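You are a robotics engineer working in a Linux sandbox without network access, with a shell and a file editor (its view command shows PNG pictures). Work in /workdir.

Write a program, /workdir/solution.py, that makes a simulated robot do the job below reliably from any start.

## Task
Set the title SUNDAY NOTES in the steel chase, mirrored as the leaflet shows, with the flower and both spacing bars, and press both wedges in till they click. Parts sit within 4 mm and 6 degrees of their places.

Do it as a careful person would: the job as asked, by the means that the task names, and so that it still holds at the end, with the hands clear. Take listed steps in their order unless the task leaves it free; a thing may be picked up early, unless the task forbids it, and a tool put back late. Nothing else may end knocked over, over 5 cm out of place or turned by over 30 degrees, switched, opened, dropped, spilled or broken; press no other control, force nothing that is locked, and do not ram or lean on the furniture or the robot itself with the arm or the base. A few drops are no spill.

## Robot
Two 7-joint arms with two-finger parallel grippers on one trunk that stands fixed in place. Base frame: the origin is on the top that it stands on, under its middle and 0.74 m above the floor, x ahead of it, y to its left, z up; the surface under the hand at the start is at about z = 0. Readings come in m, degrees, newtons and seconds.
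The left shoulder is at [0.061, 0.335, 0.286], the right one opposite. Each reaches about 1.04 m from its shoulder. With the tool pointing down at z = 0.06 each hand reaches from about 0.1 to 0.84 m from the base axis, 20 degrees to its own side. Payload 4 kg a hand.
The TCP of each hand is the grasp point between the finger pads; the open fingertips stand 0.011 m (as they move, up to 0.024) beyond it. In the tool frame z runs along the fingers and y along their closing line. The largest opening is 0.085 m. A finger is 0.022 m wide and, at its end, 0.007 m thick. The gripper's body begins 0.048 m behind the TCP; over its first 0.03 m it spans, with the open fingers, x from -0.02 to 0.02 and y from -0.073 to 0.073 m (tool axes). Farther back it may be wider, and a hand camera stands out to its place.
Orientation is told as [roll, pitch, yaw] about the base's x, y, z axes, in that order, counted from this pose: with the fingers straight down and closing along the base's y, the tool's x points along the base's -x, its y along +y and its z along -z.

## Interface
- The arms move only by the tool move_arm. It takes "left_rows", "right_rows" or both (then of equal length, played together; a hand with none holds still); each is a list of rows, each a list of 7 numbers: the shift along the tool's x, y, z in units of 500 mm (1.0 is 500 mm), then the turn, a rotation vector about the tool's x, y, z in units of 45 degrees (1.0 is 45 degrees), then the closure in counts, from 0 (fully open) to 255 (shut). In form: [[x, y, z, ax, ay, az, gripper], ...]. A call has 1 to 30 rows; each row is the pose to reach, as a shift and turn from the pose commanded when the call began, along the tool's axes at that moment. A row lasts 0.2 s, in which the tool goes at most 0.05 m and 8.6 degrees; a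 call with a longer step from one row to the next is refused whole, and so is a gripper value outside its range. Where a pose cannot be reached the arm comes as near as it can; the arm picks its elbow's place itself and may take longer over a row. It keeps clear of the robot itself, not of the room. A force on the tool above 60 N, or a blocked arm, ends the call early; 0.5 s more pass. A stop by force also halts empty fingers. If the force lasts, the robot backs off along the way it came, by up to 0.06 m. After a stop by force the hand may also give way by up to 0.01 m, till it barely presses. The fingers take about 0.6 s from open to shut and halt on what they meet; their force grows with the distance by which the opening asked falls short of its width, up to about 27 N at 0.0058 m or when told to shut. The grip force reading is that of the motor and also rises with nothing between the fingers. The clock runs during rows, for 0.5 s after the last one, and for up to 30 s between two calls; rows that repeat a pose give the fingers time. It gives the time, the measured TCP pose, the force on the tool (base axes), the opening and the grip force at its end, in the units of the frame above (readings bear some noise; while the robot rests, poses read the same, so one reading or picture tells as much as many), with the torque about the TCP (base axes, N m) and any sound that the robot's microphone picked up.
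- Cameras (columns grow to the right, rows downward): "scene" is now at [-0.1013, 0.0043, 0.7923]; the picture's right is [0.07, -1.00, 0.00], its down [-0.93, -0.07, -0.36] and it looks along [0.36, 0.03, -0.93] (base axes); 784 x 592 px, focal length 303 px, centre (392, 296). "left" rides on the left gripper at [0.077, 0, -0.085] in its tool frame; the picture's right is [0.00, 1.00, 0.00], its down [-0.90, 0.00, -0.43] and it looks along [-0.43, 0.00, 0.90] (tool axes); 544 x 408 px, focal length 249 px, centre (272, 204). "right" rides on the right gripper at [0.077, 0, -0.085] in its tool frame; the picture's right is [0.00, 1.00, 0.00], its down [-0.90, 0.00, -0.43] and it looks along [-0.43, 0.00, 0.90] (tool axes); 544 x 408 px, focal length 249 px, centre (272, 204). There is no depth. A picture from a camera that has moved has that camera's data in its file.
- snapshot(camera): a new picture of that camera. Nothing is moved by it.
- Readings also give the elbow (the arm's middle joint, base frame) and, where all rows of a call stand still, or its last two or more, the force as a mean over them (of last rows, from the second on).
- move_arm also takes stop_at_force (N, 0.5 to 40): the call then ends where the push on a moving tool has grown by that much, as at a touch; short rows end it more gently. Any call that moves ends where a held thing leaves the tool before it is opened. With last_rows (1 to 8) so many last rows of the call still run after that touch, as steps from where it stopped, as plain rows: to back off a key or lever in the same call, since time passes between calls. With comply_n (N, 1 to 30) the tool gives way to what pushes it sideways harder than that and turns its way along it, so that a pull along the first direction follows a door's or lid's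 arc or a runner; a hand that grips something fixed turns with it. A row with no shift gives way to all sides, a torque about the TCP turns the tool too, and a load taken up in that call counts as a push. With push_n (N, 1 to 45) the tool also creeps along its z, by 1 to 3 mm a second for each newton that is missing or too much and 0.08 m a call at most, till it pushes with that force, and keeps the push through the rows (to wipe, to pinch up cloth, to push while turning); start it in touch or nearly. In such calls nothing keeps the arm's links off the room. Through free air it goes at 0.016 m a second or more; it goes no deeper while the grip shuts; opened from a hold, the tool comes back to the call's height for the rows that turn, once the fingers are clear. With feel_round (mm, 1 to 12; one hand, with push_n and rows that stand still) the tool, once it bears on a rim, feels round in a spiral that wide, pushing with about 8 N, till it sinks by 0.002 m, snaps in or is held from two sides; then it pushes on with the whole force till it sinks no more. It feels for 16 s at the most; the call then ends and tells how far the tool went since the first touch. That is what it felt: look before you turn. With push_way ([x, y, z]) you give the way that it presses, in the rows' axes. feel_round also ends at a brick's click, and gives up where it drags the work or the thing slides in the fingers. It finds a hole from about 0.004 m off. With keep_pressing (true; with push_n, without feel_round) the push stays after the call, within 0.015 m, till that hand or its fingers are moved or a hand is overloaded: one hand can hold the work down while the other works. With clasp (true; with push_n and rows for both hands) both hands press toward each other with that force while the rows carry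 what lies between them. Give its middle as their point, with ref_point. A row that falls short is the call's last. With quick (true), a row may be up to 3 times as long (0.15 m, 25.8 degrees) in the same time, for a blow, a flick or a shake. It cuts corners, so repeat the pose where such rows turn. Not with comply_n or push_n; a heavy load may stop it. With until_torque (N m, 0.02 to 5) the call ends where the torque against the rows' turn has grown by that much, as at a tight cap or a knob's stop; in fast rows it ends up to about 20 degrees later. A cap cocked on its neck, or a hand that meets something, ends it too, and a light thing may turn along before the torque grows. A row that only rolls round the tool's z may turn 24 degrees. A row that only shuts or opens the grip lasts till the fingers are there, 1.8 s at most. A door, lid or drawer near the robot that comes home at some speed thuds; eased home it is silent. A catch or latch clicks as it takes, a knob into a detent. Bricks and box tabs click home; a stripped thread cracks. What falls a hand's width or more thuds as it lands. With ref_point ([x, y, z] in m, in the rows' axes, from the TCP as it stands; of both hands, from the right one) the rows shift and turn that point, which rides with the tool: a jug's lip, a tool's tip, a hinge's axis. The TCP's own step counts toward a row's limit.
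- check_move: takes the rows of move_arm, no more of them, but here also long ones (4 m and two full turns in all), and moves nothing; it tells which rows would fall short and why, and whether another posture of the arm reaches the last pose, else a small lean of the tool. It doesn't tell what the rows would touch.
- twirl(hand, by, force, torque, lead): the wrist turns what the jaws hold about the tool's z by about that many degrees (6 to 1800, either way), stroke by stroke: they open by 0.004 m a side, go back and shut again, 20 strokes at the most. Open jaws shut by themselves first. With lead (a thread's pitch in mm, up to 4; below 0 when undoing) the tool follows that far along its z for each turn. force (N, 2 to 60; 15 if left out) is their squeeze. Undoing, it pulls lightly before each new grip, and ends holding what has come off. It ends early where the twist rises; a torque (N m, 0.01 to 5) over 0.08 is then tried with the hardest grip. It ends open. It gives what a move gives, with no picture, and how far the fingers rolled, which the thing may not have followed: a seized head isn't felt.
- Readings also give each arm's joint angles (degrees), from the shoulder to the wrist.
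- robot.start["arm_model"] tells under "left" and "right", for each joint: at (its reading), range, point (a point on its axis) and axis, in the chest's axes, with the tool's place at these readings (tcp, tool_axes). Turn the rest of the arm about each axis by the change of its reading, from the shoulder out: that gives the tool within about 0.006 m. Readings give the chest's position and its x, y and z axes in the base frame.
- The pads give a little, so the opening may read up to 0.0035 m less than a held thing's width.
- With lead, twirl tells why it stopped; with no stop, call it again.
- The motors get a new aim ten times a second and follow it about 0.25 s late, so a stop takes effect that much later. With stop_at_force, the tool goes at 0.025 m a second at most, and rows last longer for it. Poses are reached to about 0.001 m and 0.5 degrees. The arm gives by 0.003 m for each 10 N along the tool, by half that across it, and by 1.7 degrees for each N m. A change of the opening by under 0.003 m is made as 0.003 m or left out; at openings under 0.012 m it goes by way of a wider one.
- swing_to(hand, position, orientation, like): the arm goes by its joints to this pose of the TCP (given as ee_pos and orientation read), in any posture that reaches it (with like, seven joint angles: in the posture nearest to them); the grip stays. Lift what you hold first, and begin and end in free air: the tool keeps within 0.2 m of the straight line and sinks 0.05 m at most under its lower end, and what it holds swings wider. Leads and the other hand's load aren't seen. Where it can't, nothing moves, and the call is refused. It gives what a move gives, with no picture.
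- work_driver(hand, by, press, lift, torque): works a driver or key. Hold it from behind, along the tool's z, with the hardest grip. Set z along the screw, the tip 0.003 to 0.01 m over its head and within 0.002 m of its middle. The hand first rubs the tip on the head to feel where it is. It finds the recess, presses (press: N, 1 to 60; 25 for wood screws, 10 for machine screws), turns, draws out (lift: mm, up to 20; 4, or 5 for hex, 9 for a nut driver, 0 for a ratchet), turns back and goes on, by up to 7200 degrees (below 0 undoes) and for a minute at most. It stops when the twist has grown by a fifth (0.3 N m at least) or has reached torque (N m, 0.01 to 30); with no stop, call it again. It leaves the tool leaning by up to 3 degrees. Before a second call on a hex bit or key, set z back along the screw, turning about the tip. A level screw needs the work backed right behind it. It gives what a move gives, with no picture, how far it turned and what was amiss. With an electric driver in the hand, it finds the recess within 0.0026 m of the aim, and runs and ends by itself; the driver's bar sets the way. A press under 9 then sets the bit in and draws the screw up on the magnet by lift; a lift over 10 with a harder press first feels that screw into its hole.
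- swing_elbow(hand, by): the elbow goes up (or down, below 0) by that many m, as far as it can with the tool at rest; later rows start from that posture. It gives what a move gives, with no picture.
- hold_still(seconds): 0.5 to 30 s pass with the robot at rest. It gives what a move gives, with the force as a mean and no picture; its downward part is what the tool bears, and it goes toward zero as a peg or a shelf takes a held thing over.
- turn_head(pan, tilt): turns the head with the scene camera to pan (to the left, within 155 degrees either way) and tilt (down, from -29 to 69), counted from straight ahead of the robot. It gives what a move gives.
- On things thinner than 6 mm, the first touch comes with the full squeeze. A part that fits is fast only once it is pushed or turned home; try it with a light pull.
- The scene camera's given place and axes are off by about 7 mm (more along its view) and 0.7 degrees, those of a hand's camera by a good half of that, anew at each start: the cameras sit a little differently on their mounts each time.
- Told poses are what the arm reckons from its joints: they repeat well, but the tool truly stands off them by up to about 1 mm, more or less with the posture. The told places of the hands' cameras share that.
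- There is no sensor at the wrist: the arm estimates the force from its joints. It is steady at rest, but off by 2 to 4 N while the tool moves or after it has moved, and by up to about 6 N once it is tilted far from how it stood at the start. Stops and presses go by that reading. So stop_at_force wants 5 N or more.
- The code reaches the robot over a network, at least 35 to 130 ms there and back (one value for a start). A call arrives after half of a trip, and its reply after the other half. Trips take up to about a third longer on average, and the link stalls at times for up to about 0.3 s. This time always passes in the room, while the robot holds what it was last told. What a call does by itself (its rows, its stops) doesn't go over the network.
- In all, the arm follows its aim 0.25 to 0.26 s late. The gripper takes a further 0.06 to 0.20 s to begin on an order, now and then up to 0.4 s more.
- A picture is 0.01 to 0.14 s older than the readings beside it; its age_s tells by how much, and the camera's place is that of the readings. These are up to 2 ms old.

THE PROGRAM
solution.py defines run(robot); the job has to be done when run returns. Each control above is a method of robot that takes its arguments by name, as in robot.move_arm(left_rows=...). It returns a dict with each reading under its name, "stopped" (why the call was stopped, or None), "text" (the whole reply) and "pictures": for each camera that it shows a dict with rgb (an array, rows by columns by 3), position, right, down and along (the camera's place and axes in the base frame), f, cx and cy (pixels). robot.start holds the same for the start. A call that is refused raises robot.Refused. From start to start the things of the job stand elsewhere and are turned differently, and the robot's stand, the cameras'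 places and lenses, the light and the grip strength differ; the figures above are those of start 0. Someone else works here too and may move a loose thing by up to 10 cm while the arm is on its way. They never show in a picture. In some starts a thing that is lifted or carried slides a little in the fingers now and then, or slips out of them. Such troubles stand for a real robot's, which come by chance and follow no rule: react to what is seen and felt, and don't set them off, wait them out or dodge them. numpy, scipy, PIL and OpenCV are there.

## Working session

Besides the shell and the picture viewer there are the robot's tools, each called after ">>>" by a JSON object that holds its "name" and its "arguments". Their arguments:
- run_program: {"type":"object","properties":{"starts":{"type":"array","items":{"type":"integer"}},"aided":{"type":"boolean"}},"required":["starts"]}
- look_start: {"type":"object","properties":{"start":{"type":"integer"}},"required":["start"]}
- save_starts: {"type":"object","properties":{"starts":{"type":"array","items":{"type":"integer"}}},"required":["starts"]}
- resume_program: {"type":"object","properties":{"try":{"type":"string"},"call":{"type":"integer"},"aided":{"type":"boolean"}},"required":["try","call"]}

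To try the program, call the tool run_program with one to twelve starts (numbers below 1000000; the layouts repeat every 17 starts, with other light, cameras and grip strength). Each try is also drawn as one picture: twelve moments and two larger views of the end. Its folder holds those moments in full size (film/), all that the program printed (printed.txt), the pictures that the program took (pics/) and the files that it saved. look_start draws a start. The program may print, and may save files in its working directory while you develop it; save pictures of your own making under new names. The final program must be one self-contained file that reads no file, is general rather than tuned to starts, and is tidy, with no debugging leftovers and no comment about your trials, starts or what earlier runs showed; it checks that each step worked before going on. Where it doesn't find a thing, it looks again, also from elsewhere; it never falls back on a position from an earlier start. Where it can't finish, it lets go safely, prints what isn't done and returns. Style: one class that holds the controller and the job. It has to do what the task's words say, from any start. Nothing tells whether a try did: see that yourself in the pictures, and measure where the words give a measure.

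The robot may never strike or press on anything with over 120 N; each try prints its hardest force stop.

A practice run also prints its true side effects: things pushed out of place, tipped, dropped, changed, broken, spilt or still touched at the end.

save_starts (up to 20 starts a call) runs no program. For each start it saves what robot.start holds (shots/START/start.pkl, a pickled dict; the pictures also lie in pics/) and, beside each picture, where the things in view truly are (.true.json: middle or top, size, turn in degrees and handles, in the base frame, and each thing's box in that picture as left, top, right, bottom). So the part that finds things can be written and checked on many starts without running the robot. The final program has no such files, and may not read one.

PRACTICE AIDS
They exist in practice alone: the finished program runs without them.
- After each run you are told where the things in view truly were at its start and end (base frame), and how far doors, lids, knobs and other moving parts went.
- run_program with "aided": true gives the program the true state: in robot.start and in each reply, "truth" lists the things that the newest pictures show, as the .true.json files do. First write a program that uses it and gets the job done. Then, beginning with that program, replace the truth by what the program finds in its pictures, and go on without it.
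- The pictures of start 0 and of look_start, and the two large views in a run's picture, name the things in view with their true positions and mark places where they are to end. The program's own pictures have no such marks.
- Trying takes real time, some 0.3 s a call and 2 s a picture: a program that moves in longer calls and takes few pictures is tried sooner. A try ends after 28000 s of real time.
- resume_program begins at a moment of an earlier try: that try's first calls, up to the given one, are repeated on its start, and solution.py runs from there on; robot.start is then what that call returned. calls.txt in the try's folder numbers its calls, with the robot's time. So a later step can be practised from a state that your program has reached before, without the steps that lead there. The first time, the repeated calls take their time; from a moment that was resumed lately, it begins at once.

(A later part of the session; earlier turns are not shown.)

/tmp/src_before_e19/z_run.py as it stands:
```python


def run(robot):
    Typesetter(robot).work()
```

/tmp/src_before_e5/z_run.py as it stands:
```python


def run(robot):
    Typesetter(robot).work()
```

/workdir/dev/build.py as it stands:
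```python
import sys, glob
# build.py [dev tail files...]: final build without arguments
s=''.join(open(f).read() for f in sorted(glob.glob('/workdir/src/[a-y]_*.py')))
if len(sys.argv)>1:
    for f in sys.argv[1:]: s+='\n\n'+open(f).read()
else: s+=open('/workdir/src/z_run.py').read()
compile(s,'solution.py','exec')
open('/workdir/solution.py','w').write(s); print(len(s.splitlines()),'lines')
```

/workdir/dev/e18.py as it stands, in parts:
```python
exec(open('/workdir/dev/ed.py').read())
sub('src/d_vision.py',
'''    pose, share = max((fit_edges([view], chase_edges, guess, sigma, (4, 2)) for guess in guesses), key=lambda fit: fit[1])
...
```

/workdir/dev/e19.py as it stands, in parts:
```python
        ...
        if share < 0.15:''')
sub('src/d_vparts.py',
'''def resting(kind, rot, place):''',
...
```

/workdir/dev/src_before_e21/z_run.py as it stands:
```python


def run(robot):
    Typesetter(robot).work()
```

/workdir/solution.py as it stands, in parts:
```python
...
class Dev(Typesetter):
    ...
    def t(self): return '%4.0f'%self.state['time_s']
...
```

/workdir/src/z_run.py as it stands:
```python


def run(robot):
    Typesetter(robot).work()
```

```bash
cd /workdir && cat src/e_class.py
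```

```text
# ---------------------------------------------------------------- controller and job

class Typesetter:
    """The controller of both arms, and the job.

    One arm works at a time while the other is parked. `parts` lists the loose parts as last seen, and `seated` counts
    the slots that are filled. A step that goes wrong raises a RuntimeError, and the work goes on from what is seen.
    """

    def __init__(self, robot):
        self.robot, self.state = robot, robot.start
        self.arms = {hand: arm_model(robot.start, hand) for hand in HANDS}
        self.aim = {hand: self.tool(hand) for hand in HANDS}
        self.opening = {hand: self.state[hand + '_grip_width'] for hand in HANDS}
        self.load = dict.fromkeys(HANDS)
        self.busy, self.resting = set(HANDS), {hand: self.joints(hand) for hand in HANDS}
        self.lenses, self.mounts, self.colours, self.camera_offsets = {}, {}, {}, {hand: [] for hand in HANDS}
        self.chase = self.scene_chase = self.leaflet = self.overview = None
        self.chases, self.parts, self.failed, self.astray, self.redone = {}, [], [], [], []
        self.seated = self.detours = self.mishaps = 0
        self.in_doubt = self.clicked = self.out_of_reach = False

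    # ------------------------------------------------------------ controls

    def call(self, name, **arguments):
        """Runs a control and keeps its readings. Returns why it ended early, or None."""
        reply = getattr(self.robot, name)(**arguments)
        self.state = {**self.state, **reply}
        self.clicked |= any(sound in str(reply.get('heard')) for sound in ('snap', 'click'))
        self.out_of_reach = any('out of reach' in key for key in reply)
        return reply['stopped']

    def tool(self, hand):
        rot = Rotation.from_euler('xyz', self.state[hand + '_orientation'], degrees=True).as_matrix()
        return frame(rot, self.state[hand + '_ee_pos']) @ FINGERS_DOWN

    def joints(self, hand):
        return np.array(self.state[hand + '_joint angles'])

    def rows(self, hand, poses):
        """The rows of move_arm that lead through some poses, with the present opening."""
        steps = offset(self.aim[hand], np.array(poses))
        for before, spin in zip(steps[:, 3:], steps[1:, 3:]):
            spin[:] = min(spin, spin - 2 * np.pi * unit(spin), key=lambda vector: norm(vector - before))
        steps /= [0.5] * 3 + [np.pi / 4] * 3
        closure = int(round(255 * np.clip(1 - self.opening[hand] / FULL_OPENING, 0, 1)))
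        return {hand + '_rows': [[*map(float, step), closure] for step in steps]}

    def move(self, hand, corners, step=0.04, **options):
        """Moves the tool straight from pose to pose. Returns why it did not get there, or None.

        Rows count from the commanded pose, which is kept as the aim: a tool that touches something stands off it.
        """
        poses = [self.aim[hand]]
        for corner in corners:
            distance, angle = apart(poses[-1], corner)
            poses.extend(between(poses[-1], corner, int(np.ceil(max(distance / step, angle / 7.5, 1e-3)))))
        poses = poses[1:]
        while poses:
            count = self.safe_rows(hand, poses[:20])
            if not count:
                return 'the elbow has no room'
            batch, poses = poses[:count], poses[count:]
            stopped = self.call('move_arm', **self.rows(hand, batch), **options)
            reached = near(batch[-1], self.tool(hand), 0.005, 3)
            touching = 'stop_at_force' in options or norm(self.state[hand + '_force']) > 8
            if stopped or self.out_of_reach or not (reached or touching):
                self.aim[hand] = self.tool(hand)
            else:
                self.aim[hand] = batch[-1] if touching else between(batch[-1], self.tool(hand), 5)[0]
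            if stopped or not reached:
                return stopped or 'the arm fell short'
        return None

    def safe_rows(self, hand, poses):
        """How many of some poses the arm may go through before its elbow has to be checked again."""
        course = track(self.arms[hand], self.joints(hand), np.array([[self.aim[hand], *poses]]))[0][0]
        rooms = self.elbow_gap(hand, course)
        drifts = ELBOW_DRIFT * np.abs(np.diff(course, axis=0)).max(1).cumsum()
        return max(int(rooms[1] > min(0, rooms[0] - 0.0005)), np.argmin([*(rooms[1:] > drifts), False]))

    def go(self, hand, corners, **options):
        """A move that has to arrive."""
        stopped = self.move(hand, corners, **options)
        if stopped:
            raise RuntimeError(stopped)

    def set_opening(self, hand, opening):
        if abs(opening - self.opening[hand]) > 0.001:
            self.opening[hand] = opening
            self.call('move_arm', **self.rows(hand, [self.aim[hand]] * 2))

    def swing(self, hand, stops):
        """Goes by the joints through some postures, in short pieces so that the way is known."""
        for stop in stops:
            start = self.joints(hand)
            pieces = int(np.abs(stop - start)[:6].max() // 50) + 1
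            for joints in np.linspace(start, stop, pieces + 1)[1:]:
                pose = forward(self.arms[hand], joints)[0]
                angles = Rotation.from_matrix((pose @ FINGERS_DOWN)[:3, :3]).as_euler('xyz', degrees=True)
                stopped = self.call('swing_to', hand=hand, position=pose[:3, 3].tolist(),
                                    orientation=angles.tolist(), like=joints.tolist())
                self.aim[hand] = self.tool(hand)
                if stopped or np.abs(self.joints(hand) - joints).max() > 20:
                    raise RuntimeError(stopped or 'the arm took another posture')

    # ------------------------------------------------------------ free space

    def arm_boxes(self, hand, margin=0.0):
        """An arm as it stands while it is not at work."""
        tool, points, _ = forward(self.arms[hand], self.resting[hand])
        return [rod(points[1], points[3], 0.055 + margin), rod(points[3], points[5], 0.05 + margin),
                rod(points[5], mapped(tool, [(0, 0, -0.16)])[0], 0.045 + margin),
                (tool @ shift(0.02, 0, -0.075), (0.075, 0.075, 0.095), margin)]

    def trunk_boxes(self, margin=0.0):
        columns = [rod(arm.points[1] * (1, 1, 0), arm.points[1], 0.05 + margin) for arm in self.arms.values()]
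        return [*columns, (shift(z=0.02), (0.02, 0.02, 0.005), 0.028), (shift(z=0.09), (0.07, 0.02, 0.01), 0.012),
                rod((0, 0, 0.05), (-0.15, 0, 0.75), 0.02), (shift(-0.13, 0, 0.8), (0.03, 0.03, 0.03), 0.05)]

    def room_boxes(self):
        """The walls behind and left of the table, and the leaflet with its stand."""
        if self.chase is None:
            return []
        boxes = [(self.chase @ shift(y=TABLE[1][1] + 0.5), (3, 0.5, 3), 0.02),
                 (self.chase @ shift(x=TABLE[0][0] - 0.55), (0.5, 3, 3), 0.02)]
        if self.leaflet is not None:
            sheet = self.leaflet @ turn('x', 90 - LEAFLET_LEAN) @ shift(0, LEAFLET_LENGTH / 2, -0.002)
            boxes += [(sheet, (LEAFLET_WIDTH / 2, LEAFLET_LENGTH / 2, 0.002), 0.008),
                      (self.leaflet @ shift(0, 0.15, 0.11), (LEAFLET_WIDTH / 2, 0.04, 0.11), 0.008)]
        return boxes

    def tall_boxes(self, hand):
        return [*self.trunk_boxes(0.011), *self.room_boxes(), *self.arm_boxes(other(hand), 0.02)]

    def part_boxes(self, skip=None):
        return boxes_of(part for part in [*self.parts, *self.seated_parts()] if part is not skip)

    def rim_boxes(self):
        middle, half = np.add(OUTSIDE, POCKET) / 2, np.subtract(OUTSIDE, POCKET) / 2
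        boxes = [(shift(side * middle[0], 0, RIM / 2), (half[0], OUTSIDE[1], RIM / 2)) for side in (-1, 1)]
        boxes += [(shift(0, side * middle[1], RIM / 2), (OUTSIDE[0], half[1], RIM / 2)) for side in (-1, 1)]
        boxes += [(shift(side * (OUTSIDE[0] + 0.01), 0, 0.004), (0.01, 0.01, 0.004)) for side in (-1, 1)]
        return [(self.chase @ pose, half, 0) for pose, half in boxes]

    def shape(self, hand):
        """The hand as it is now, with what it holds."""
        return shape_of(self.opening[hand], self.load[hand])

    def hand_gap(self, hand, tools, shape, skip=None):
        """The room around a hand of some shape at some poses, not counting the part `skip`."""
        centres = mapped(tools, shape.centres)
        boxes = [*self.tall_boxes(hand), *self.rim_boxes(), *self.part_boxes(skip)]
        return np.minimum(gap(centres, shape.radii, boxes), (centres[..., 2] - shape.radii).min(-1) - BOARD)

    def way_gap(self, hand, tools, shape, skip=None):
        """The least room for a hand along a way; a load also has to stay over the table."""
        room = self.hand_gap(hand, tools, shape, skip).min()
        if shape.loaded:
            places = (inv(self.chase) @ tools)[..., :2, 3]
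            room = min(room, (places - TABLE[0]).min(), (TABLE[1] - places).min())
        return room

    def arm_gap(self, hand, joints):
        return gap(*arm_spheres(self.arms[hand], joints), self.tall_boxes(hand))

    def elbow_gap(self, hand, joints):
        return gap(forward(self.arms[hand], joints)[1][..., 3:4, :], ELBOW_RADIUS, self.room_boxes())

    def free_postures(self, hand, pose):
        """The postures for a tool pose in which the arm touches nothing."""
        joints = postures(self.arms[hand], pose)
        joints = joints[self.arm_gap(hand, joints) > 0.005] if len(joints) else joints
        return joints[self.elbow_gap(hand, joints) > ELBOW_ROOM] if len(joints) else joints

    # ------------------------------------------------------------ ways through the air

    def sweeps(self, hand, start, goal, shape):
        """Tool paths from pose to pose, as corners, the best first. A load stays low, and beside the work if it can."""
        first, last = raised(start, shape), raised(goal, shape)
        quaternion = Rotation.from_matrix(last[:3, :3] @ first[:3, :3].T).as_quat(canonical=True)
        short = np.degrees(2 * np.arctan2(quaternion[2], quaternion[3]))
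        middle, shoulder = (first[:3, 3] + last[:3, 3]) / 2, self.arms[hand].points[1]
        outward = unit((middle - shoulder) * (1, 1, 0) + (0.05, 0, 0))
        vias = [middle, shoulder + 0.45 * outward, *mapped(self.chase, VIAS)]
        work = [(pose, half + (0, 0, 1), 0) for pose, half, _ in boxes_of(self.seated_parts())]
        paths, costs = [], []
        for yaw, via, rise, steady in product((short, short - np.copysign(360, short)), vias, (0, 0.04, 0.15), (1, 0)):
            shares = np.linspace(0, 1, 7) if steady else np.clip(np.linspace(-0.25, 1.25, 7), 0, 1)
            turns = turn('z', yaw * shares) @ first @ nudge(np.outer(shares, offset(first, turn('z', -yaw) @ last)))
            ends, via = (first[:3, 3], last[:3, 3]), np.array([*via[:2], middle[2]])
            places = [*np.linspace(ends[0], via, 3, endpoint=False), *np.linspace(via, ends[1], 4)] if steady \
                else [ends[0], *[via] * 5, ends[1]]
            corners = raised(frame(turns[:, :3, :3], places), shape, CARRY_HEIGHT + rise)
            paths.append([start, *corners, goal])
            lengths, legs = norm(np.subtract(ends, via), axis=1), np.linspace(ends, [via] * 2, 20)[..., None, :]
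            risk = shape.loaded and 6 * rise + 0.08 * (gap(via[None], 0, [(self.chase, (*OUTSIDE, 1), 0)]) < 0.02) \
                + 4 * (gap(legs, 0, work) < 0.012).mean(0) @ lengths
            costs.append(lengths.sum() + abs(yaw) / 900 + 0.05 * (not steady) + 2 * rise + risk)
        return np.array(paths)[np.argsort(costs)]

    def routes(self, hand, joints, corners, shape, skip=None):
        """Clear tool paths from the first of some poses to the second, from where the arm can go on through the rest.

        Yields the corners of each whole path, and the posture at its end.
        """
        paths = self.sweeps(hand, *corners[:2], shape)
        paths = np.concatenate([paths, np.tile(np.reshape(corners[2:], (-1, 4, 4)), (len(paths), 1, 1, 1))], 1)
        for batch in (paths[:6], paths[6:]):
            tools = between(batch[:, :-1], batch[:, 1:], 4).reshape(len(batch), -1, 4, 4)
            courses, fine = track(self.arms[hand], joints, tools)
            rooms = np.minimum(ELBOW_ROOM, self.elbow_gap(hand, joints) + np.linspace(-0.003, 0.02, tools.shape[1]))
            for index in np.flatnonzero(fine & (self.elbow_gap(hand, courses) > rooms).all(1)):
                if self.arm_gap(hand, courses[index, 4:]).min() > 0 \
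                        and self.way_gap(hand, tools[index, 4:28], shape, skip) > 0.002 \
                        and self.way_gap(hand, tools[index, 28:32], shape, skip) > 0:
                    yield batch[index], courses[index, -1]

    def possible(self, hand, corners):
        """Whether the robot itself finds that it can go through some poses, the first being where it is."""
        poses = between(corners[:-1], corners[1:], min(3, 30 // (len(corners) - 1))).reshape(-1, 4, 4)
        return hand + ' hand would fall short' not in self.robot.check_move(**self.rows(hand, poses))

    def sweep_to(self, hand, goal, onward=(), suits=None):
        """Goes to a pose along a tool path. Tells if it could."""
        routes = self.routes(hand, self.joints(hand), [self.aim[hand], goal, *onward], self.shape(hand))
        for corners, joints in islice(routes, 4):
            if (suits is None or suits(joints)) and self.possible(hand, corners):
                self.go(hand, corners[1:9], step=0.03 if self.load[hand] else 0.04)
                return True
        return False

    def joint_way(self, hand, start, ends):
        """Postures that lead clear of everything from one posture to one of some others, or None."""
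        arm, shape, chance = self.arms[hand], self.shape(hand), np.random.default_rng(self.mishaps)
        arm_room = min(0, self.arm_gap(hand, start) - 0.003)
        hand_room = min(0.004, self.way_gap(hand, forward(arm, start)[0], shape) - 0.002)

        def clear(first, second):
            joints = np.linspace(first, second, int(np.abs(first - second).max() // 3) + 3)[1:]
            return self.arm_gap(hand, joints).min() > arm_room \
                and self.way_gap(hand, forward(arm, joints)[0], shape) > hand_room

        for end in ends:
            if clear(start, end):
                return [end]
        trees = [[start]], [[end] for end in ends]
        for attempt in range(200 if len(ends) else 0):
            shares = chance.dirichlet((1, 1, 1), 7).T
            via = (shares * (start, ends[attempt % len(ends)], PARKED)).sum(0) + chance.normal(0, 5 + attempt / 8, 7)
            via = np.clip(via, *arm.limits.T)
            if not clear(via, via):
                continue
            links = [next((way for way in sorted(tree, key=lambda way: effort(way[-1], via))[:3]
                           if clear(way[-1], via)), None) for tree in trees]
            if all(links):
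                return [*links[0][1:], via, *links[1][::-1]]
            for tree, link in zip(trees, links):
                if link:
                    tree.append([*link, via])
        return None

    def swing_to_any(self, hand, ends):
        """Lifts the hand and goes by the joints to one of some postures. Tells if it could."""
        for height in (0.14, CARRY_HEIGHT + 0.02, CARRY_HEIGHT):
            lift = between(self.aim[hand], raised(self.aim[hand], self.shape(hand), height), 4)
            course, fine = track(self.arms[hand], self.joints(hand), lift[None])
            if fine[0] and self.way_gap(hand, lift[1:], self.shape(hand)) > 0.004:
                break
        stops = self.joint_way(hand, course[0, -1], ends)
        if stops:
            if apart(self.aim[hand], lift[-1])[0] > 0.002:
                self.move(hand, lift[-1:])
            self.swing(hand, stops)
        return bool(stops)

    def swing_over(self, hand, goal, onward=(), suits=None):
        """Goes by the joints to above a pose, and then down to it. Tells if it could."""
        arm = self.arms[hand]
        for height in (0.12, CARRY_HEIGHT):
            top = raised(goal, self.shape(hand), height)
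            seeds = self.free_postures(hand, top)
            if not len(seeds) or self.way_gap(hand, between(goal, top, 4), self.shape(hand)) < 0:
                continue
            corners = np.array([top, top, goal, *onward])
            tools = between(corners[:-1], corners[1:], 4).reshape(-1, 4, 4)
            courses, fine = track(arm, seeds, np.tile(tools, (len(seeds), 1, 1, 1)))
            fine &= (self.arm_gap(hand, courses).min(1) > 0) & (self.elbow_gap(hand, courses).min(1) > ELBOW_ROOM)
            courses = courses[fine]
            order = np.argsort(effort(self.joints(hand), courses[:, 3]) + strain(arm, courses[:, 3]))
            ends = (course[3] for course in courses[order[:8]] if suits is None or suits(course[-1]))
            if self.swing_to_any(hand, list(islice(ends, 3))):
                if not self.possible(hand, corners[1:]):
                    return False
                self.go(hand, [goal])
                return True
        return False

    def travel(self, hand, goal, onward=(), suits=None):
        """Brings the tool to a pose from which it can go on through some more, into a posture that suits."""
        self.park(other(hand))
        self.busy.add(hand)
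        return self.sweep_to(hand, goal, onward, suits) or self.swing_over(hand, goal, onward, suits)

    def park(self, hand):
        """Folds an arm up high over its own shoulder."""
        if hand in self.busy:
            roll = np.clip(self.joints(hand)[6], -120, 120)
            ends = [PARKED + (inward, 0, 0, 0, 0, 0, roll) for inward in (-15, 0, 15, 30)]
            yaw = yaw_of(self.aim[hand] @ FINGERS_DOWN)
            middle = shift(0.4, self.arms[hand].points[1, 1] / 2, 0.2) @ turn('z', yaw) @ FINGERS_DOWN
            if not (self.swing_to_any(hand, ends) or self.sweep_to(hand, middle) and self.swing_to_any(hand, ends)):
                raise RuntimeError(f'the {hand} arm has no clear way up')
            self.busy.discard(hand)
            self.resting[hand] = self.joints(hand)
```

```bash
cd /workdir && cat src/f_see.py src/g_hands.py
```

```text
    # ------------------------------------------------------------ looking

    def view(self, camera, picture=None):
        """A new picture, with the camera's true place, what of the robot hides it, and colours against the table's."""
        if picture is None:
            self.call('snapshot', camera=camera)
            picture = self.state['pictures'][camera]
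        view = make_view(picture)
        view.camera = camera
        self.lenses[camera] = {'f': view.f, 'centre': view.centre, 'size': view.size}
        if camera == 'scene':
            view.cover = [*self.trunk_boxes()[:-1], *self.arm_boxes('left'), *self.arm_boxes('right')]
        else:
            view.tool = view.pose @ inv(CAMERA_MOUNT)
            self.camera_offsets[camera].append(self.tool(camera)[:3, 3] - view.tool[:3, 3])
            view.tool[:3, 3] += np.mean(self.camera_offsets[camera], 0)
            if camera not in self.mounts:
                self.mounts[camera] = camera_mount(view)[0]
            view.pose = view.tool @ self.mounts[camera]
            opening = self.load[camera].width if self.load[camera] else self.state[camera + '_grip_width']
            view.cover = [*self.trunk_boxes(), *gripper_boxes(view.tool, opening)]
        if camera not in self.colours:
            self.colours[camera] = table_colour(view, *self.table_points())
        view.logs, view.tones = view.logs - self.colours[camera], {}
        return view

    def table_points(self, spacing=0.015):
        """Points on the table and what may hide them; till the chase is found, points right before the robot."""
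        if self.chase is None:
            return grid(np.arange(0, 0.55, spacing), np.arange(-0.3, 0.3, spacing), [0]), []
        axes = [np.arange(low + spacing, high, spacing) for low, high in zip(*TABLE)]
        return mapped(self.chase, grid(*axes, [0])), self.room_boxes()

    def scan(self, picture=None):
        """Finds the chase and the leaflet with the head's camera, which turns to either side if need be."""
        ahead, tilt = self.robot.start['head pan, tilt']
        for pan in (ahead, ahead + 30, ahead - 30):
            if abs(self.state['head pan, tilt'][0] - pan) > 1:
                self.call('turn_head', pan=pan, tilt=tilt)
            self.overview, picture = self.view('scene', picture), None
            chase = find_chase(self.overview)
            if chase is not None:
                leaflet, share = find_leaflet(self.overview, chase)
                self.chase = self.scene_chase = chase
                self.leaflet = leaflet if share > 0.3 or self.leaflet is None else self.leaflet
                return True
        return False

    def sight_chase(self, hand):
        """Looks at the whole chase with a hand, whose own errors then go into its idea of where the chase is."""
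        for distances in ((0.22, 0.26, 0.3), (0.28, 0.34), (0.2,)):
            view = self.look_at('chase', self.chase @ shift(z=RIM / 2), distances, [hand])
            found = view and find_chase(view)
            if found is not None and near(found, self.chase, 0.06, 10):
                self.chase = self.chases[hand] = self.fit_chase(view, found, 0.004)
                return view
        return None

    def fit_chase(self, view, pose, lengthwise, boxes=()):
        """The chase's pose in a view, near a given one; `lengthwise` tells how far it may stray along x."""
        sigma = np.array([lengthwise, 0.002, 0.0003, 0.002, 0.002, 0.004])
        pose, share = fit_edges([view], chase_edges, pose, sigma, (4, 3, 2, 2), [*self.part_boxes(), *boxes])
        if share < 0.15:
            raise RuntimeError('the chase does not show where it should')
        return frame(at=pose[:3, 3]) @ turn('z', yaw_of(pose))

    def notice(self, view):
        """Brings the list of loose parts up to date with a picture."""
        boxes = self.room_boxes()
        seated, old = self.seated_parts(), list(self.parts)
        found = [new for new in find_parts(view, self.chase, boxes, seated)
                 if not any(new.kind == part.kind and apart(new.pose, part.pose)[0] < 0.01 for part in seated)]
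        for new in sorted(found, key=lambda part: not part.sure):
            alike = [part for part in (old if new.sure else self.parts) if colour_of(part.kind) == colour_of(new.kind)]
            twin = min(alike, key=lambda part: distance_to(part, new), default=None)
            if twin is None or distance_to(twin, new) > (0.004 if new.sure and twin.sure
                                                        and twin.quality < ALL_ROUND else 0.022):
                self.parts.append(Record(**vars(new), looks=0, fails=0))
                continue
            old = [part for part in old if part is not twin]
            hard_to_tell = twin.kind == ('wedge' if abs(twin.pose[2, 2]) > 0.7 else 'bar')
            if twin.sure and hard_to_tell and 'merit' in vars(new):
                same = judged(view, twin.kind, twin.pose, boxes)
                new = same if same.fits and same.merit > new.merit - 0.35 else new
            if (new.sure, 1.25 * new.quality) >= (twin.sure, twin.quality):
                vars(twin).update(vars(new))
        for part in old:
            poses = [shift(*step) @ part.pose for step in grid(*[(-0.012, 0.012)] * 2, [0])]
            if min(in_sight(view, part.kind, pose, boxes) for pose in poses) < 0.9:
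                continue
            if view.f / norm(view.pose[:3, 3] - part.pose[:3, 3]) > LEAST_SCALE:
                same = judged(view, part.kind, part.pose, [*boxes, *boxes_of(seated), *self.rim_boxes()])
                if same.fits and part.kind != 'block':
                    part.pose, part.sure = same.pose, True
                else:
                    self.forget(part)
            elif part.sure and in_sight(view, part.kind, part.pose, [*boxes, *boxes_of([*found, *seated])]) > 0.9:
                self.forget(part)

    def knows(self, part):
        return any(part is known for known in self.parts)

    def forget(self, part):
        self.parts = [known for known in self.parts if known is not part]

    def look_at(self, kind, pose, distances=(0.17, 0.22), hands=HANDS):
        """Brings a hand's camera over a thing, as straight above it as may be. Returns the view, or None."""
        yaw, lean, slant, distance = grid(range(0, 360, 30), (0, 15, -15, 30, -30, 45, 60), (8, 22, 33), distances).T
        sight = distance[:, None] * np.c_[-np.sin(np.radians(slant)), 0 * slant, np.cos(np.radians(slant))]
        tools = frame(at=pose[:3, 3]) @ turn('z', yaw) @ FINGERS_DOWN @ turn('y', lean) \
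            @ frame(at=-CAMERA_MOUNT[:3, 3] - sight)
        costs = ((lean - slant) / 25) ** 2 + np.abs(lean) / 60 + 8 * distance + slant / 60
        choices = []
        for hand in hands:
            clear = self.hand_gap(hand, tools, shape_of(FULL_OPENING)) > 0.012
            fine = (index for index in np.argsort(costs) if clear[index] and len(self.free_postures(hand, tools[index]))
                    and self.would_show(hand, tools[index], kind, pose))
            choices += [(costs[index] + self.toil(hand, tools[index]), hand, index) for index in islice(fine, 30)]
        for _, hand, index in sorted(choices)[:10]:
            self.opening[hand] = FULL_OPENING
            if self.travel(hand, tools[index]):
                return self.view(hand)
        return None

    def would_show(self, hand, tool, kind, pose):
        """Whether a hand's camera would show all of a thing from a tool pose."""
        view = Record(pose=tool @ CAMERA_MOUNT, **self.lenses[hand], cover=gripper_boxes(tool, FULL_OPENING))
        boxes = [*self.trunk_boxes(), *self.room_boxes()]
        return all(in_sight(view, kind, shift(*step) @ pose, boxes) > 0.9 for step in grid(*[(-0.008, 0.008)] * 2, [0]))

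    def examine(self, part):
        """Takes a close look at a part, and more from other sides if it may not simply stand on the table."""
        part.looks += 1
        distances = ((0.17, 0.22), (0.2, 0.26), (0.15,))[part.looks % 3 - 1]
        view = self.look_at(part.kind, part.pose, distances) or self.look_at('block', part.pose)
        if view:
            self.notice(view)
            if self.knows(part) and (self.suspect(part) if part.sure else part.looks > 1):
                self.puzzle_out(part, view)

    def in_the_way(self, part):
        """Whether a loose part lies in or on the chase, or right beside it."""
        return gap(corners_of(part.kind, part.pose), 0, [(self.chase, (*OUTSIDE, 1), 0)]) < 0.008

    def suspect(self, part):
        """Whether one view is too little to go by for a part."""
        return part.quality < ALL_ROUND and (part.fails or self.in_the_way(part) or not face_up(part))

    def puzzle_out(self, part, view):
        """Finds a part's pose from views all round it, however it leans and whatever it lies on."""
        hand, views, pivot = view.camera, [view], shift(*part.pose[:3, 3])
        start = inv(pivot) @ self.aim[hand]
        for azimuth in turn('z', yaw_of(start) + np.array([0, 120, 240])):
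            for tool in pivot @ azimuth @ turn('x', [20, 12]) @ inv(azimuth) @ start:
                if self.would_show(hand, tool, 'block', part.pose) and self.sweep_to(hand, tool):
                    views.append(self.view(hand))
                    break
        known = [*self.seated_parts(), *(each for each in self.parts if each.sure and each is not part)]
        charts = [make_chart(view, self.chase, self.room_boxes(), known) for view in views]
        if len(charts) > 1:
            kind, pose = tumbled(charts, part.kind if part.kind in RESTING_SIDES else 'block', part.pose[:3, 3],
                                 [*boxes_of(known), *self.rim_boxes()])
            if pose is not None:
                vars(part).update(kind=kind, pose=pose, sure=True, quality=ALL_ROUND)

    def survey(self):
        """Looks over the table with the head, both arms being out of the way."""
        for hand in HANDS:
            self.park(hand)
        view = self.view('scene')
        view.pose = self.chase @ inv(self.scene_chase) @ view.pose
        self.notice(view)
        return view

    def comb(self):
        """Looks over the whole table with the hands' cameras, one place at a time, the least seen first."""
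        places = mapped(self.chase, grid(np.arange(-0.6, 0.61, 0.15), np.arange(-0.28, 0.36, 0.12), [0.01]))
        while len(places):
            hidden = ~visible(self.overview, places, self.room_boxes())
            place = places[(norm(places - self.chase[:3, 3], axis=1) - 0.3 * hidden).argmin()]
            view = self.look_at('block', shift(*place), (0.26, 0.3))
            left = norm(places - place, axis=1) > 0.01
            if view:
                self.notice(view)
                left &= np.array([in_sight(view, 'bar', shift(*spot)) < 1 for spot in places])
                yield
            places = places[left]

    # ------------------------------------------------------------ choosing grasps

    def toil(self, hand, tool):
        """How much work it is to bring the tool to a pose; infinite where the arm cannot get there."""
        joints = self.free_postures(hand, tool)
        work = effort(self.joints(hand), joints) / 2 + strain(self.arms[hand], joints)
        return work.min(initial=np.inf) + 0.4 * (other(hand) in self.busy)

    def holds(self, part, pose, grasps):
        """The grasps with which a hand can take a part that lies at a pose, the best first."""
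        pose = grounded(part.kind, pose)
        poses = twins(part.kind, pose) if pose[2, 2] > 0.7 else [pose]
        choices = []
        for pose, grasp, hand in product(poses, grasps, HANDS):
            tool = pose @ grasp.pose
            toil = self.toil(hand, tool)
            if toil == np.inf or not len(self.free_postures(hand, tool @ HOVER)):
                continue
            way = np.array([tool, tool @ shift(z=-0.015), tool @ HOVER])
            spare = next((spare for spare in (0.016, 0.008)
                          if self.hand_gap(hand, way, shape_of(grasp.width + spare), part).min() > 0.0002), None)
            standoff = spare and next((step for step in STANDOFFS if len(self.free_postures(hand, tool @ step))
                                       and self.hand_gap(hand, tool @ step, shape_of(0.05)) > 0.008), None)
            tries = sum(near(tool, aim, 0.015, 20) + near(tool, aim, 0.03, 360) for used, aim in self.failed
                        if used == hand)
            if standoff is not None and tries < 4:
                shut = shape_of(grasp.width - 0.002)
                pinches = gap(mapped(tool, shut.centres), shut.radii, self.part_boxes(part)) < 0
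                choices.append(Record(hand=hand, pose=pose, grasp=grasp, opening=grasp.width + spare, standoff=standoff,
                                      load=Record(kind=part.kind, width=grasp.width, pose=squared(inv(grasp.pose))),
                                      cost=grasp.cost + toil + (spare < 0.01) + tries / 2 + 2 * pinches))
        return sorted(choices, key=lambda hold: hold.cost)

    def can_put(self, hand, part, width, tools):
        """Whether a hand reaches some poses and has room there to let go of a part."""
        return all(len(self.free_postures(hand, tool)) for tool in (tools[0], tools[-1])) \
            and self.hand_gap(hand, np.array(tools), shape_of(width + 0.004), part).min() > 0

    def setting_holds(self, part, pose):
        """The holds with which a part can go straight into the next slot of its kind."""
        kind, slot = next((entry for entry in SLOTS[self.seated:] if entry[0] == part.kind), SLOTS[0])
        way = self.chase @ slot @ way_in(kind)[[0, -1]]
        choices = [hold for hold in self.holds(part, pose, setting_grasps(kind, slot)) if hold.hand in self.chases
                   and self.can_put(hold.hand, part, hold.grasp.width, way @ hold.grasp.pose)]
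        for hold in choices:
            hold.targets, hold.purpose = [way @ hold.grasp.pose], 'set'
            hold.cost += self.toil(hold.hand, hold.targets[0][0]) / 2
        return sorted(choices, key=lambda hold: hold.cost)

    def shifting_holds(self, part, pose, roll, wanted=lambda pose: True):
        """The holds with which a part can be moved, or rolled by a quarter turn, to wanted poses on free spots."""
        spots = self.free_spots(part.kind, part)
        grasps = (rolling_grasps if roll else moving_grasps)(part.kind, pose)
        for hold in self.holds(part, pose, grasps)[:24]:
            hold.rest, hold.purpose = hold.grasp.box @ turn('y', -90 * roll), 'roll' if roll else 'move'
            places = self.places_for(hold.hand, hold.load, hold.rest, hold.pose @ hold.grasp.pose, spots, part)
            places = (place for place in places if not near(place, pose, 0.04, 25) and wanted(place))
            hold.spots = list(islice(places, 3))
            hold.targets = [[shift(z=0.025) @ tool, tool] for tool in (spot @ hold.grasp.pose for spot in hold.spots)]
            if hold.spots:
                yield hold

    def turning_holds(self, part, pose, wanted=lambda pose: True):
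        """The holds with which a part that is not face up gets a quarter turn; a bar is tipped over where it lies."""
        if part.kind != 'bar':
            yield from self.shifting_holds(part, pose, True, wanted)
            return
        for hold in self.holds(part, pose, tipping_grasps(pose)):
            tool, hold.purpose = hold.pose @ hold.grasp.tipped, 'tip'
            hold.targets = [[shift(z=0.025) @ tool, shift(z=0.01) @ tool]]
            if self.can_put(hold.hand, part, hold.grasp.width + 0.004, hold.targets[0]):
                yield hold

    def dragging_holds(self, part):
        """The holds with which a part that no fingers fit around can be dragged to where it has more room."""
        boxes = [*self.part_boxes(part), *self.rim_boxes(), *self.trunk_boxes(0.04), *self.room_boxes()]
        headings = turn('z', yaw_of(part.pose) + np.arange(0, 360, 15))
        ways = mapped(headings, [(0.02, 0, 0), (0.04, 0, 0)]).reshape(-1, 3)
        sections = corners_of(part.kind, part.pose).reshape(-1, 4, 3)
        rooms = gap(sections + np.linspace(0, ways, 9)[..., None, None, :], 0, boxes)
        gains = (rooms[-1] - rooms[0]).mean(1) * (rooms.min((0, 2)) > min(rooms[0].min(), 0.002) - 0.001)
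        for hold in self.holds(part, part.pose, dragging_grasps(part.kind, part.pose)) if gains.max() > 0.005 else ():
            hold.way, hold.purpose = ways[gains.argmax()], 'drag'
            yield hold

    def free_spots(self, kind, skip=None):
        """Poses on the table or on a board with room for a part and a hand around them, and how awkward each is."""
        size = HALF_SIZES[kind] * (1, 1, 0) if kind == 'bar' else np.array([0.017, 0.017, 0])
        choices = grid(np.arange(-0.42, 0.43, 0.035), np.arange(-0.245, 0.18, 0.035), [0], np.arange(0, 360, 30))
        spots = self.chase @ frame(at=choices[:, :3]) @ turn('z', choices[:, 3])
        points = mapped(spots, grid(np.linspace(-1, 1, 5), (-1, 0, 1), [0]) * (size + (0.012, 0.012, 0)))
        blue = sample(tone(self.overview, 'blue'), project(self.overview, points))
        table, board = (np.abs(blue) < 0.13).mean(1), ((blue > 0.2) & (blue < 0.6)).mean(1)
        spots[:, 2, 3] += BOARD * (board > table)
        boxes = [*self.part_boxes(skip), *self.rim_boxes(), (self.chase, (*POCKET, RIM), 0)]
        tall = gap(points, 0, [*self.trunk_boxes(), *self.room_boxes()])
        room = np.minimum(gap(points, 0, boxes), tall - 0.05)
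        reach = np.array([norm(spots[:, :2, 3] - arm.points[1, :2], axis=1) for arm in self.arms.values()])
        awkward = np.maximum(0, np.abs(reach - 0.47) - 0.1)
        costs = norm(choices[:, :2], axis=1) + 4 * awkward.min(0) + awkward.max(0) - 4 * np.minimum(room, 0.04) \
            - 2 * np.minimum(tall, 0.15) + 0.05 * board
        fine = visible(self.overview, points).all(1) & (np.minimum(table, board) < 0.1) & (room > 0.012)
        return Record(poses=spots[fine], costs=costs[fine])

    def places_for(self, hand, load, rest, start, spots, skip=None):
        """Poses on free spots, with the part's frame `rest` level, at which a hand can leave its load."""
        poses = spots.poses @ shift(z=np.abs(rest[:3, 2]) @ HALF_SIZES[load.kind]) @ inv(rest)
        tools = poses @ inv(load.pose)
        wrists = norm(tools[:, :3, 3] - WRIST_LENGTH * tools[:, :3, 2] - self.arms[hand].points[1], axis=1)
        distances, angles = apart(start, tools)
        costs = spots.costs + distances / 3 + angles / 600 + 3 * np.maximum(0, np.abs(wrists - 0.52) - 0.12)
        fine = (poses[index] for index in np.argsort(costs)[:300] if self.can_put(
            hand, skip, load.width + 0.012, [shift(z=0.025) @ tools[index], tools[index] @ HOVER, tools[index]]))
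        return islice(fine, 30)

    def leads_on(self, part, hold, joints):
        """Whether a tool path leads from a grasp, made in a given posture, to one of the hold's targets."""
        tool, shape = hold.pose @ hold.grasp.pose, shape_of(0, hold.load)
        return any(any(self.routes(hold.hand, joints, [tool, *target], shape, part)) for target in hold.targets)

    def handy(self, part, pose):
        """Whether a part that lay at a pose could be set, or else rolled, from there without lifting it high."""
        if pose[2, 2] > 0.7 and part.kind == 'block':
            return True
        holds = self.setting_holds(part, pose) if pose[2, 2] > 0.7 else self.turning_holds(part, pose)
        for hold in islice(holds, 3):
            joints = self.free_postures(hold.hand, hold.pose @ hold.grasp.pose)
            if self.leads_on(part, hold, joints[strain(self.arms[hold.hand], joints).argmin()]):
                return True
        return False

    # ------------------------------------------------------------ taking and putting down

    def approach(self, part, holds, low):
        """Brings a hand near a part for the first of some holds to which there is a way, and returns that hold.

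        If the part is to stay low, the arm takes a posture from which it can carry it along a tool path.
        """
        for hold in islice(holds, 8):
            tool, self.opening[hold.hand] = hold.pose @ hold.grasp.pose, hold.opening
            suits = partial(self.leads_on, part, hold) if low else None
            if self.travel(hold.hand, tool @ hold.standoff, [tool @ HOVER, tool], suits):
                return hold
        return None

    def take(self, part, hold):
        """Measures a part in two pictures, grips it and lifts it. Tells if it lay as planned for."""
        hand, kind, grasp = hold.hand, part.kind, hold.grasp
        views, before = [self.view(hand)], part.pose
        self.failed.append((hand, hold.pose @ grasp.pose))
        self.notice(views[0])
        pose = min(twins(kind, part.pose), key=lambda twin: apart(hold.pose, twin)[1])
        if part.kind != kind or not self.knows(part) or apart(hold.pose, pose)[1] > 15:
            return False
        boxes = [*self.part_boxes(part), *self.rim_boxes()]
        starts = grid(*[(0, -0.003, 0.003)] * 2, [0]) if part.pose is before else [(0, 0, 0)]
        pose = fit_part(views, kind, pose, looseness(pose, 0.002, 0.05), boxes, starts)[0]
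        self.go(hand, [levelled(kind, pose) @ grasp.pose @ HOVER])
        views.append(self.view(hand))
        pose, share = settled(views, kind, pose, boxes)
        if kind == 'wedge' and face_up(part):
            flipped, rival = settled(views, kind, shift(z=0.007) @ pose @ turn('x', 180), boxes)
            if rival > share + 0.06 + 10 * min(0, corners_of(kind, pose)[:, 2].min()):
                part.pose, part.quality = flipped, ALL_ROUND
                return False
        part.sure, part.quality = False, 0
        if share < 0.5:
            part.fails, part.looks = part.fails + 1, 0
            return False
        part.pose = pose = grounded(kind, pose, -0.001)
        tool = pose @ grasp.pose
        self.go(hand, [tool @ shift(z=-0.03)])
        self.go(hand, [tool], step=0.005, stop_at_force=12)
        self.set_opening(hand, 0)
        self.load[hand] = Record(kind=kind, width=grasp.width, pose=squared(inv(self.tool(hand)) @ pose))
        self.forget(part)
        if kind == 'block' and 0.016 < self.state[hand + '_grip_width'] < 0.034:
            self.load[hand].width = self.state[hand + '_grip_width']
        if kind == 'bar' and abs(abs(self.state[hand + '_grip_width'] - grasp.width) - 0.004) < 0.001:
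            part = self.let_go(hand, 0.012)
            part.pose, part.sure = max(part.pose @ turn('x', [90, -90]), key=lambda pose: pose[2, 2]), True
            return False
        self.check_grip(hand)
        self.go(hand, [shift(z=0.015) @ self.aim[hand]], step=0.008)
        self.check_grip(hand)
        self.failed.pop()
        return True

    def holding(self, hand):
        """Whether the opening agrees with the load's width."""
        return -0.0055 < self.state[hand + '_grip_width'] - self.load[hand].width < 0.0045

    def check_grip(self, hand):
        if not self.holding(hand):
            raise RuntimeError(f'the {self.load[hand].kind} is not in the {hand} hand')

    def let_go(self, hand, spare):
        """Opens the fingers and draws them back. The part counts as a loose one that lies where it was left."""
        load, self.load[hand] = self.load[hand], None
        part = loose(load.kind, self.tool(hand) @ load.pose)
        self.parts.append(part)
        self.set_opening(hand, load.width + spare)
        self.move(hand, [self.aim[hand] @ shift(z=-0.02)], step=0.01)
        return part

    def tip_over(self, hand, tool):
        """Stands a bar on one of its lower edges, leaning so far that it falls flat once the fingers are gone."""
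        if not self.travel(hand, shift(z=0.025) @ tool, [shift(z=0.01) @ tool]):
            raise RuntimeError('no way to tip the bar over')
        self.check_grip(hand)
        self.move(hand, [shift(z=-0.001) @ tool], step=0.002, stop_at_force=6)
        part = self.let_go(hand, 0.005)
        part.pose = resting('bar', turn('z', yaw_of(part.pose)), part.pose[:3, 3])
        self.move(hand, [shift(z=0.04) @ self.aim[hand]])

    def drag(self, part, hold):
        """Drags a part along under the shut fingers; where it ends is to be seen anew."""
        self.go(hold.hand, [hold.pose @ hold.grasp.pose @ HOVER])
        self.press(hold.hand, hold.pose @ hold.grasp.top, 8, hold.way)
        vars(part).update(vars(loose(part.kind, shift(*hold.way) @ part.pose)), fails=part.fails + 1)

    def put_aside(self, hand, rest, planned=()):
        """Puts the load down with its frame `rest` level, at one of some planned poses or else on any free spot."""
        load = self.load[hand]
        poses = [*planned, *islice(self.places_for(hand, load, rest, self.aim[hand], self.free_spots(load.kind)), 8)]
        for go_to, pose in product((self.sweep_to, self.swing_over), poses):
            tool = pose @ inv(load.pose)
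            if self.can_put(hand, None, load.width + 0.012, [tool]) and go_to(hand, shift(z=0.025) @ tool, [tool]):
                self.check_grip(hand)
                self.move(hand, [shift(z=0.008) @ tool], step=0.005, stop_at_force=12)
                self.move(hand, [shift(z=-0.001) @ tool], step=0.002, stop_at_force=8)
                self.check_grip(hand)
                if self.tool(hand)[2, 3] - tool[2, 3] > 0.012:
                    self.parts.append(loose('block', pose))
                    raise RuntimeError(f'something lies under the {load.kind}')
                part = self.let_go(hand, 0.016)
                part.pose, part.sure = pose, load.kind != 'block'
                return
        raise RuntimeError(f'no room to put the {load.kind} down')
```

```bash
cd /workdir && python dev/build.py && awk 'length>120{print FILENAME": "FNR}' solution.py; grep -nE 'open\(|pickle|imwrite|truth|TODO|debug|log\(' solution.py; echo ---; grep -nE '^\s*#' solution.py | cut -c1-140; echo ---; grep -niE 'trial|earlier|start [0-9]|run [0-9]|layout' solution.py; python -m pyflakes solution.py 2>&1 | head; grep -n 'print(' solution.py; cp solution.py dev/final_candidate1.py; md5sum solution.py
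```

```text
2070 lines
481:    logs = np.log(cv2.GaussianBlur(picture['rgb'].astype(np.float32), (0, 0), 0.7) + 5)
---
19:# The robot.
22:# The elbow picks its own way: it is given this much room, and may stray so far for each degree that a joint turns.
27:# Edges of one half of the open gripper that its camera sees (tool frame).
35:# The chase, and the table that it is screwed to (chase frame).
41:# Colours: mixes of the logarithms of red, green and blue, each relative to the table's colour.
45:# The parts; '*' is the flower.
55:# The turns from standing face up to the ways in which a part whose sign does not show may rest.
59:# Parts are sought on a chart of the table; they are told apart from so many pixels a metre on.
63:# Handling.
70:# Outlines of the raised signs as seen from above, in tenths of a millimetre; holes follow after a slash.
102:# ---------------------------------------------------------------- geometry
183:# ---------------------------------------------------------------- arm and gripper
316:# ---------------------------------------------------------------- places and grasps
472:# ---------------------------------------------------------------- pictures
681:# ---------------------------------------------------------------- finding parts
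1031:# ---------------------------------------------------------------- controller and job
1053:    # ------------------------------------------------------------ controls
1137:    # ------------------------------------------------------------ free space
1206:    # ------------------------------------------------------------ ways through the air
1347:    # ------------------------------------------------------------ looking
1535:    # ------------------------------------------------------------ choosing grasps
1666:    # ------------------------------------------------------------ taking and putting down
1775:    # ------------------------------------------------------------ setting
1907:    # ------------------------------------------------------------ the job
---
608:            trials = np.concatenate([[pose], pose @ PROBES])
609:            misses = np.concatenate([((project(view, mapped(trials, points)) - pixels) * normals).sum(-1)
611:            strays = offset(prior @ pivot, trials @ pivot) / sigma
python3.13: No module named pyflakes
2041:            print('Trouble:', trouble)
2066:        print('Not set: ' + ', '.join(undone) if undone else 'The title is set, and both wedges have clicked.')
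70a7c74ed9173c90ec20940fca858595  solution.py
```

```bash
cd /workdir && python - <<'E'
import ast,re
s=open('solution.py').read(); t=ast.parse(s)
names=[n.name for n in ast.walk(t) if isinstance(n,ast.FunctionDef)]
for n in t.body:
    if isinstance(n,ast.Assign):
        for x in ast.walk(n.targets[0]):
            if isinstance(x,ast.Name): names.append(x.id)
print('unused:',[n for n in names if len(re.findall(r'\b'+n+r'\b',s))<2])
print([n.name for n in t.body if isinstance(n,ast.ClassDef)])
for f in ('src/d_vision.py','src/d_vparts.py'):
    for n in ast.walk(ast.parse(open(f).read())):
        if isinstance(n,ast.FunctionDef): print(n.name,':',(ast.get_docstring(n) or '').replace('\n',' ')[:200])
E
```

```text
unused: ['run', '__init__']
['Typesetter']
make_view : A picture as logarithms of its colours, with its camera's pose and lens.
tone : 
project : 
ground : Where the rays through some pixels come down to a given height.
sample : 
crossing : At which shares of their way the rays to some points enter and leave a box.
visible : Which points lie in the picture, hidden neither by the robot nor by one of the boxes.
table_colour : The commonest colour at some points of the table.
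rectangle : 
along : Points and directions along line segments.
around : Points and directions along a closed polygon.
silhouette : The corners of a convex body that bound it in a view, counter-clockwise as seen.
find_edges : For model points, the nearby picture edges where a tone is higher on the left: pixels, normals, strengths.
fit_edges : Moves a model till its edges lie on those in the pictures.  model(view, pose) lists (tone, points, directions); sigma tells how far the pose may stray from the prior, along and about the axes of a piv
camera_mount : A hand camera's true place on the tool, from how it sees the open gripper.
chase_edges : The chase as a model for fit_edges.
find_chase : The chase in a wide view: a dark grey rectangle on the table's colour, with red marks at one end.
find_leaflet : The pose of the middle of the leaflet's lower edge; its y axis points behind the leaflet.
colour_of : 
body : Corners of a part; those of a block without its raised sign.
sign_of : A block's sign: points and directions along its outline, and the block's face at 10 and 1 pixels a millimetre.
part_edges : A part as a model for fit_edges: its outline, and its sign if that faces the camera.
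looseness : How far a resting part may stray along and about its own axes.
fit_part : A part's pose from its edges and the share of them that fit, the best of some shifted first guesses.
levelled : The pose without tilts that are too small to tell.
settled : A resting part's pose from several views, and the share of its edges that fit.
resting : The pose of a part that lies on the table or on a board, turned as given.
read_sign : The likeliest kinds and poses of a block that stands upright near a place.
sign_match : The correlation between a picture and the look of a block's face.
in_sight : The share of a part that a view would show, and none if it looks at it too flatly.
shadow : The polygon that a part covers on a chart, in its cells.
slid : Slides a part from each of some poses to where it covers most votes nearby: their sums, and the new poses.
resting_poses : The ways in which a part may lie on the table at a place.
match_outline : The likeliest resting poses of a part whose colour shows near a place.
inkiness : How much some points of a block look like its sign rather than like wood or the table.
face_ink : How much the side of a block that is taken for its face looks like it.
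overlap : How well a part's outline and the patch of its colour cover each other, from 0 to 1.  Signs count for neither, nor does what boxes hide of the part, nor the colour of things alike around it.
judged : A guess at a part, fitted to a view: its pose, whether it fits and is sure, and how good the view was.
identify : The part that rests near a place.
leaning_poses : The ways in which a part may lean on something at a place.
match_leaning : The likeliest leaning poses of a part near a place, each set where the views' rays to it meet.
tumbled : The kind and pose of a part near a place from several views, however it lies; the pose is None if none fits.
blobs : The connected pieces of a mask, largest first, each as the indices of its cells.
colour_masks : Which cells of a chart show a block, a wedge or a bar.
make_chart : A view laid out on the table. For each kind of part, a cell votes 1 if it has its colour, else -1.  Cells do not vote if they are hidden, or show a known thing that may look alike.
strike : Sets the votes of the cells that a part covers.
find_parts : All parts that show on the table, except in or behind some boxes; known parts are left out too.
model : 
beside : 
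rated : 
```

```bash
cd /workdir && grep -n 'probed' src/* ; sed -i 's/\btrials\b/probed/g' src/d_vision.py && python dev/build.py && sed -n 596,620p solution.py && cp solution.py dev/final_candidate1.py && md5sum solution.py && python -c "
print([(s,s%17) for s in range(1003,1037)])"
```

```text
2070 lines
        for view in views:
            for name, points, ways in model(view, pose):
                seen = visible(view, mapped(pose, points), boxes)
                if not seen.any():
                    continue
                pixels, normals, strength = find_edges(view, pose, name, points[seen], ways[seen], reach)
                clear = strength > WEAKEST_EDGE
                sets.append((view, points[seen][clear], pixels[clear], normals[clear]))
                total += seen.sum()
        if total < 8:
            return pose, 0.0
        for _ in range(3):
            probed = np.concatenate([[pose], pose @ PROBES])
            misses = np.concatenate([((project(view, mapped(probed, points)) - pixels) * normals).sum(-1)
                                     for view, points, pixels, normals in sets], 1)
            strays = offset(prior @ pivot, probed @ pivot) / sigma
            weights = 1 / np.sqrt(1 + (misses[0] / max(0.5, reach / 4)) ** 2) / max(1.0, reach / 3)
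            errors = np.concatenate([misses * weights, strays], 1)
            pose = pose @ nudge(-1e-5 * np.linalg.lstsq((errors[1:] - errors[0]).T, errors[0], rcond=None)[0])
    return pose, (np.abs(misses[0]) < 1.0).sum() / total


def camera_mount(view):
    """A hand camera's true place on the tool, from how it sees the open gripper."""
    points, ways = along(np.concatenate([GRIPPER_EDGES[:, ::-1], GRIPPER_EDGES * (1, -1, 1)]), 0.001)
1bb048833fb32044605bddcbb8f75d99  solution.py
[(1003, 0), (1004, 1), (1005, 2), (1006, 3), (1007, 4), (1008, 5), (1009, 6), (1010, 7), (1011, 8), (1012, 9), (1013, 10), (1014, 11), (1015, 12), (1016, 13), (1017, 14), (1018, 15), (1019, 16), (1020, 0), (1021, 1), (1022, 2), (1023, 3), (1024, 4), (1025, 5), (1026, 6), (1027, 7), (1028, 8), (1029, 9), (1030, 10), (1031, 11), (1032, 12), (1033, 13), (1034, 14), (1035, 15), (1036, 16)]
```

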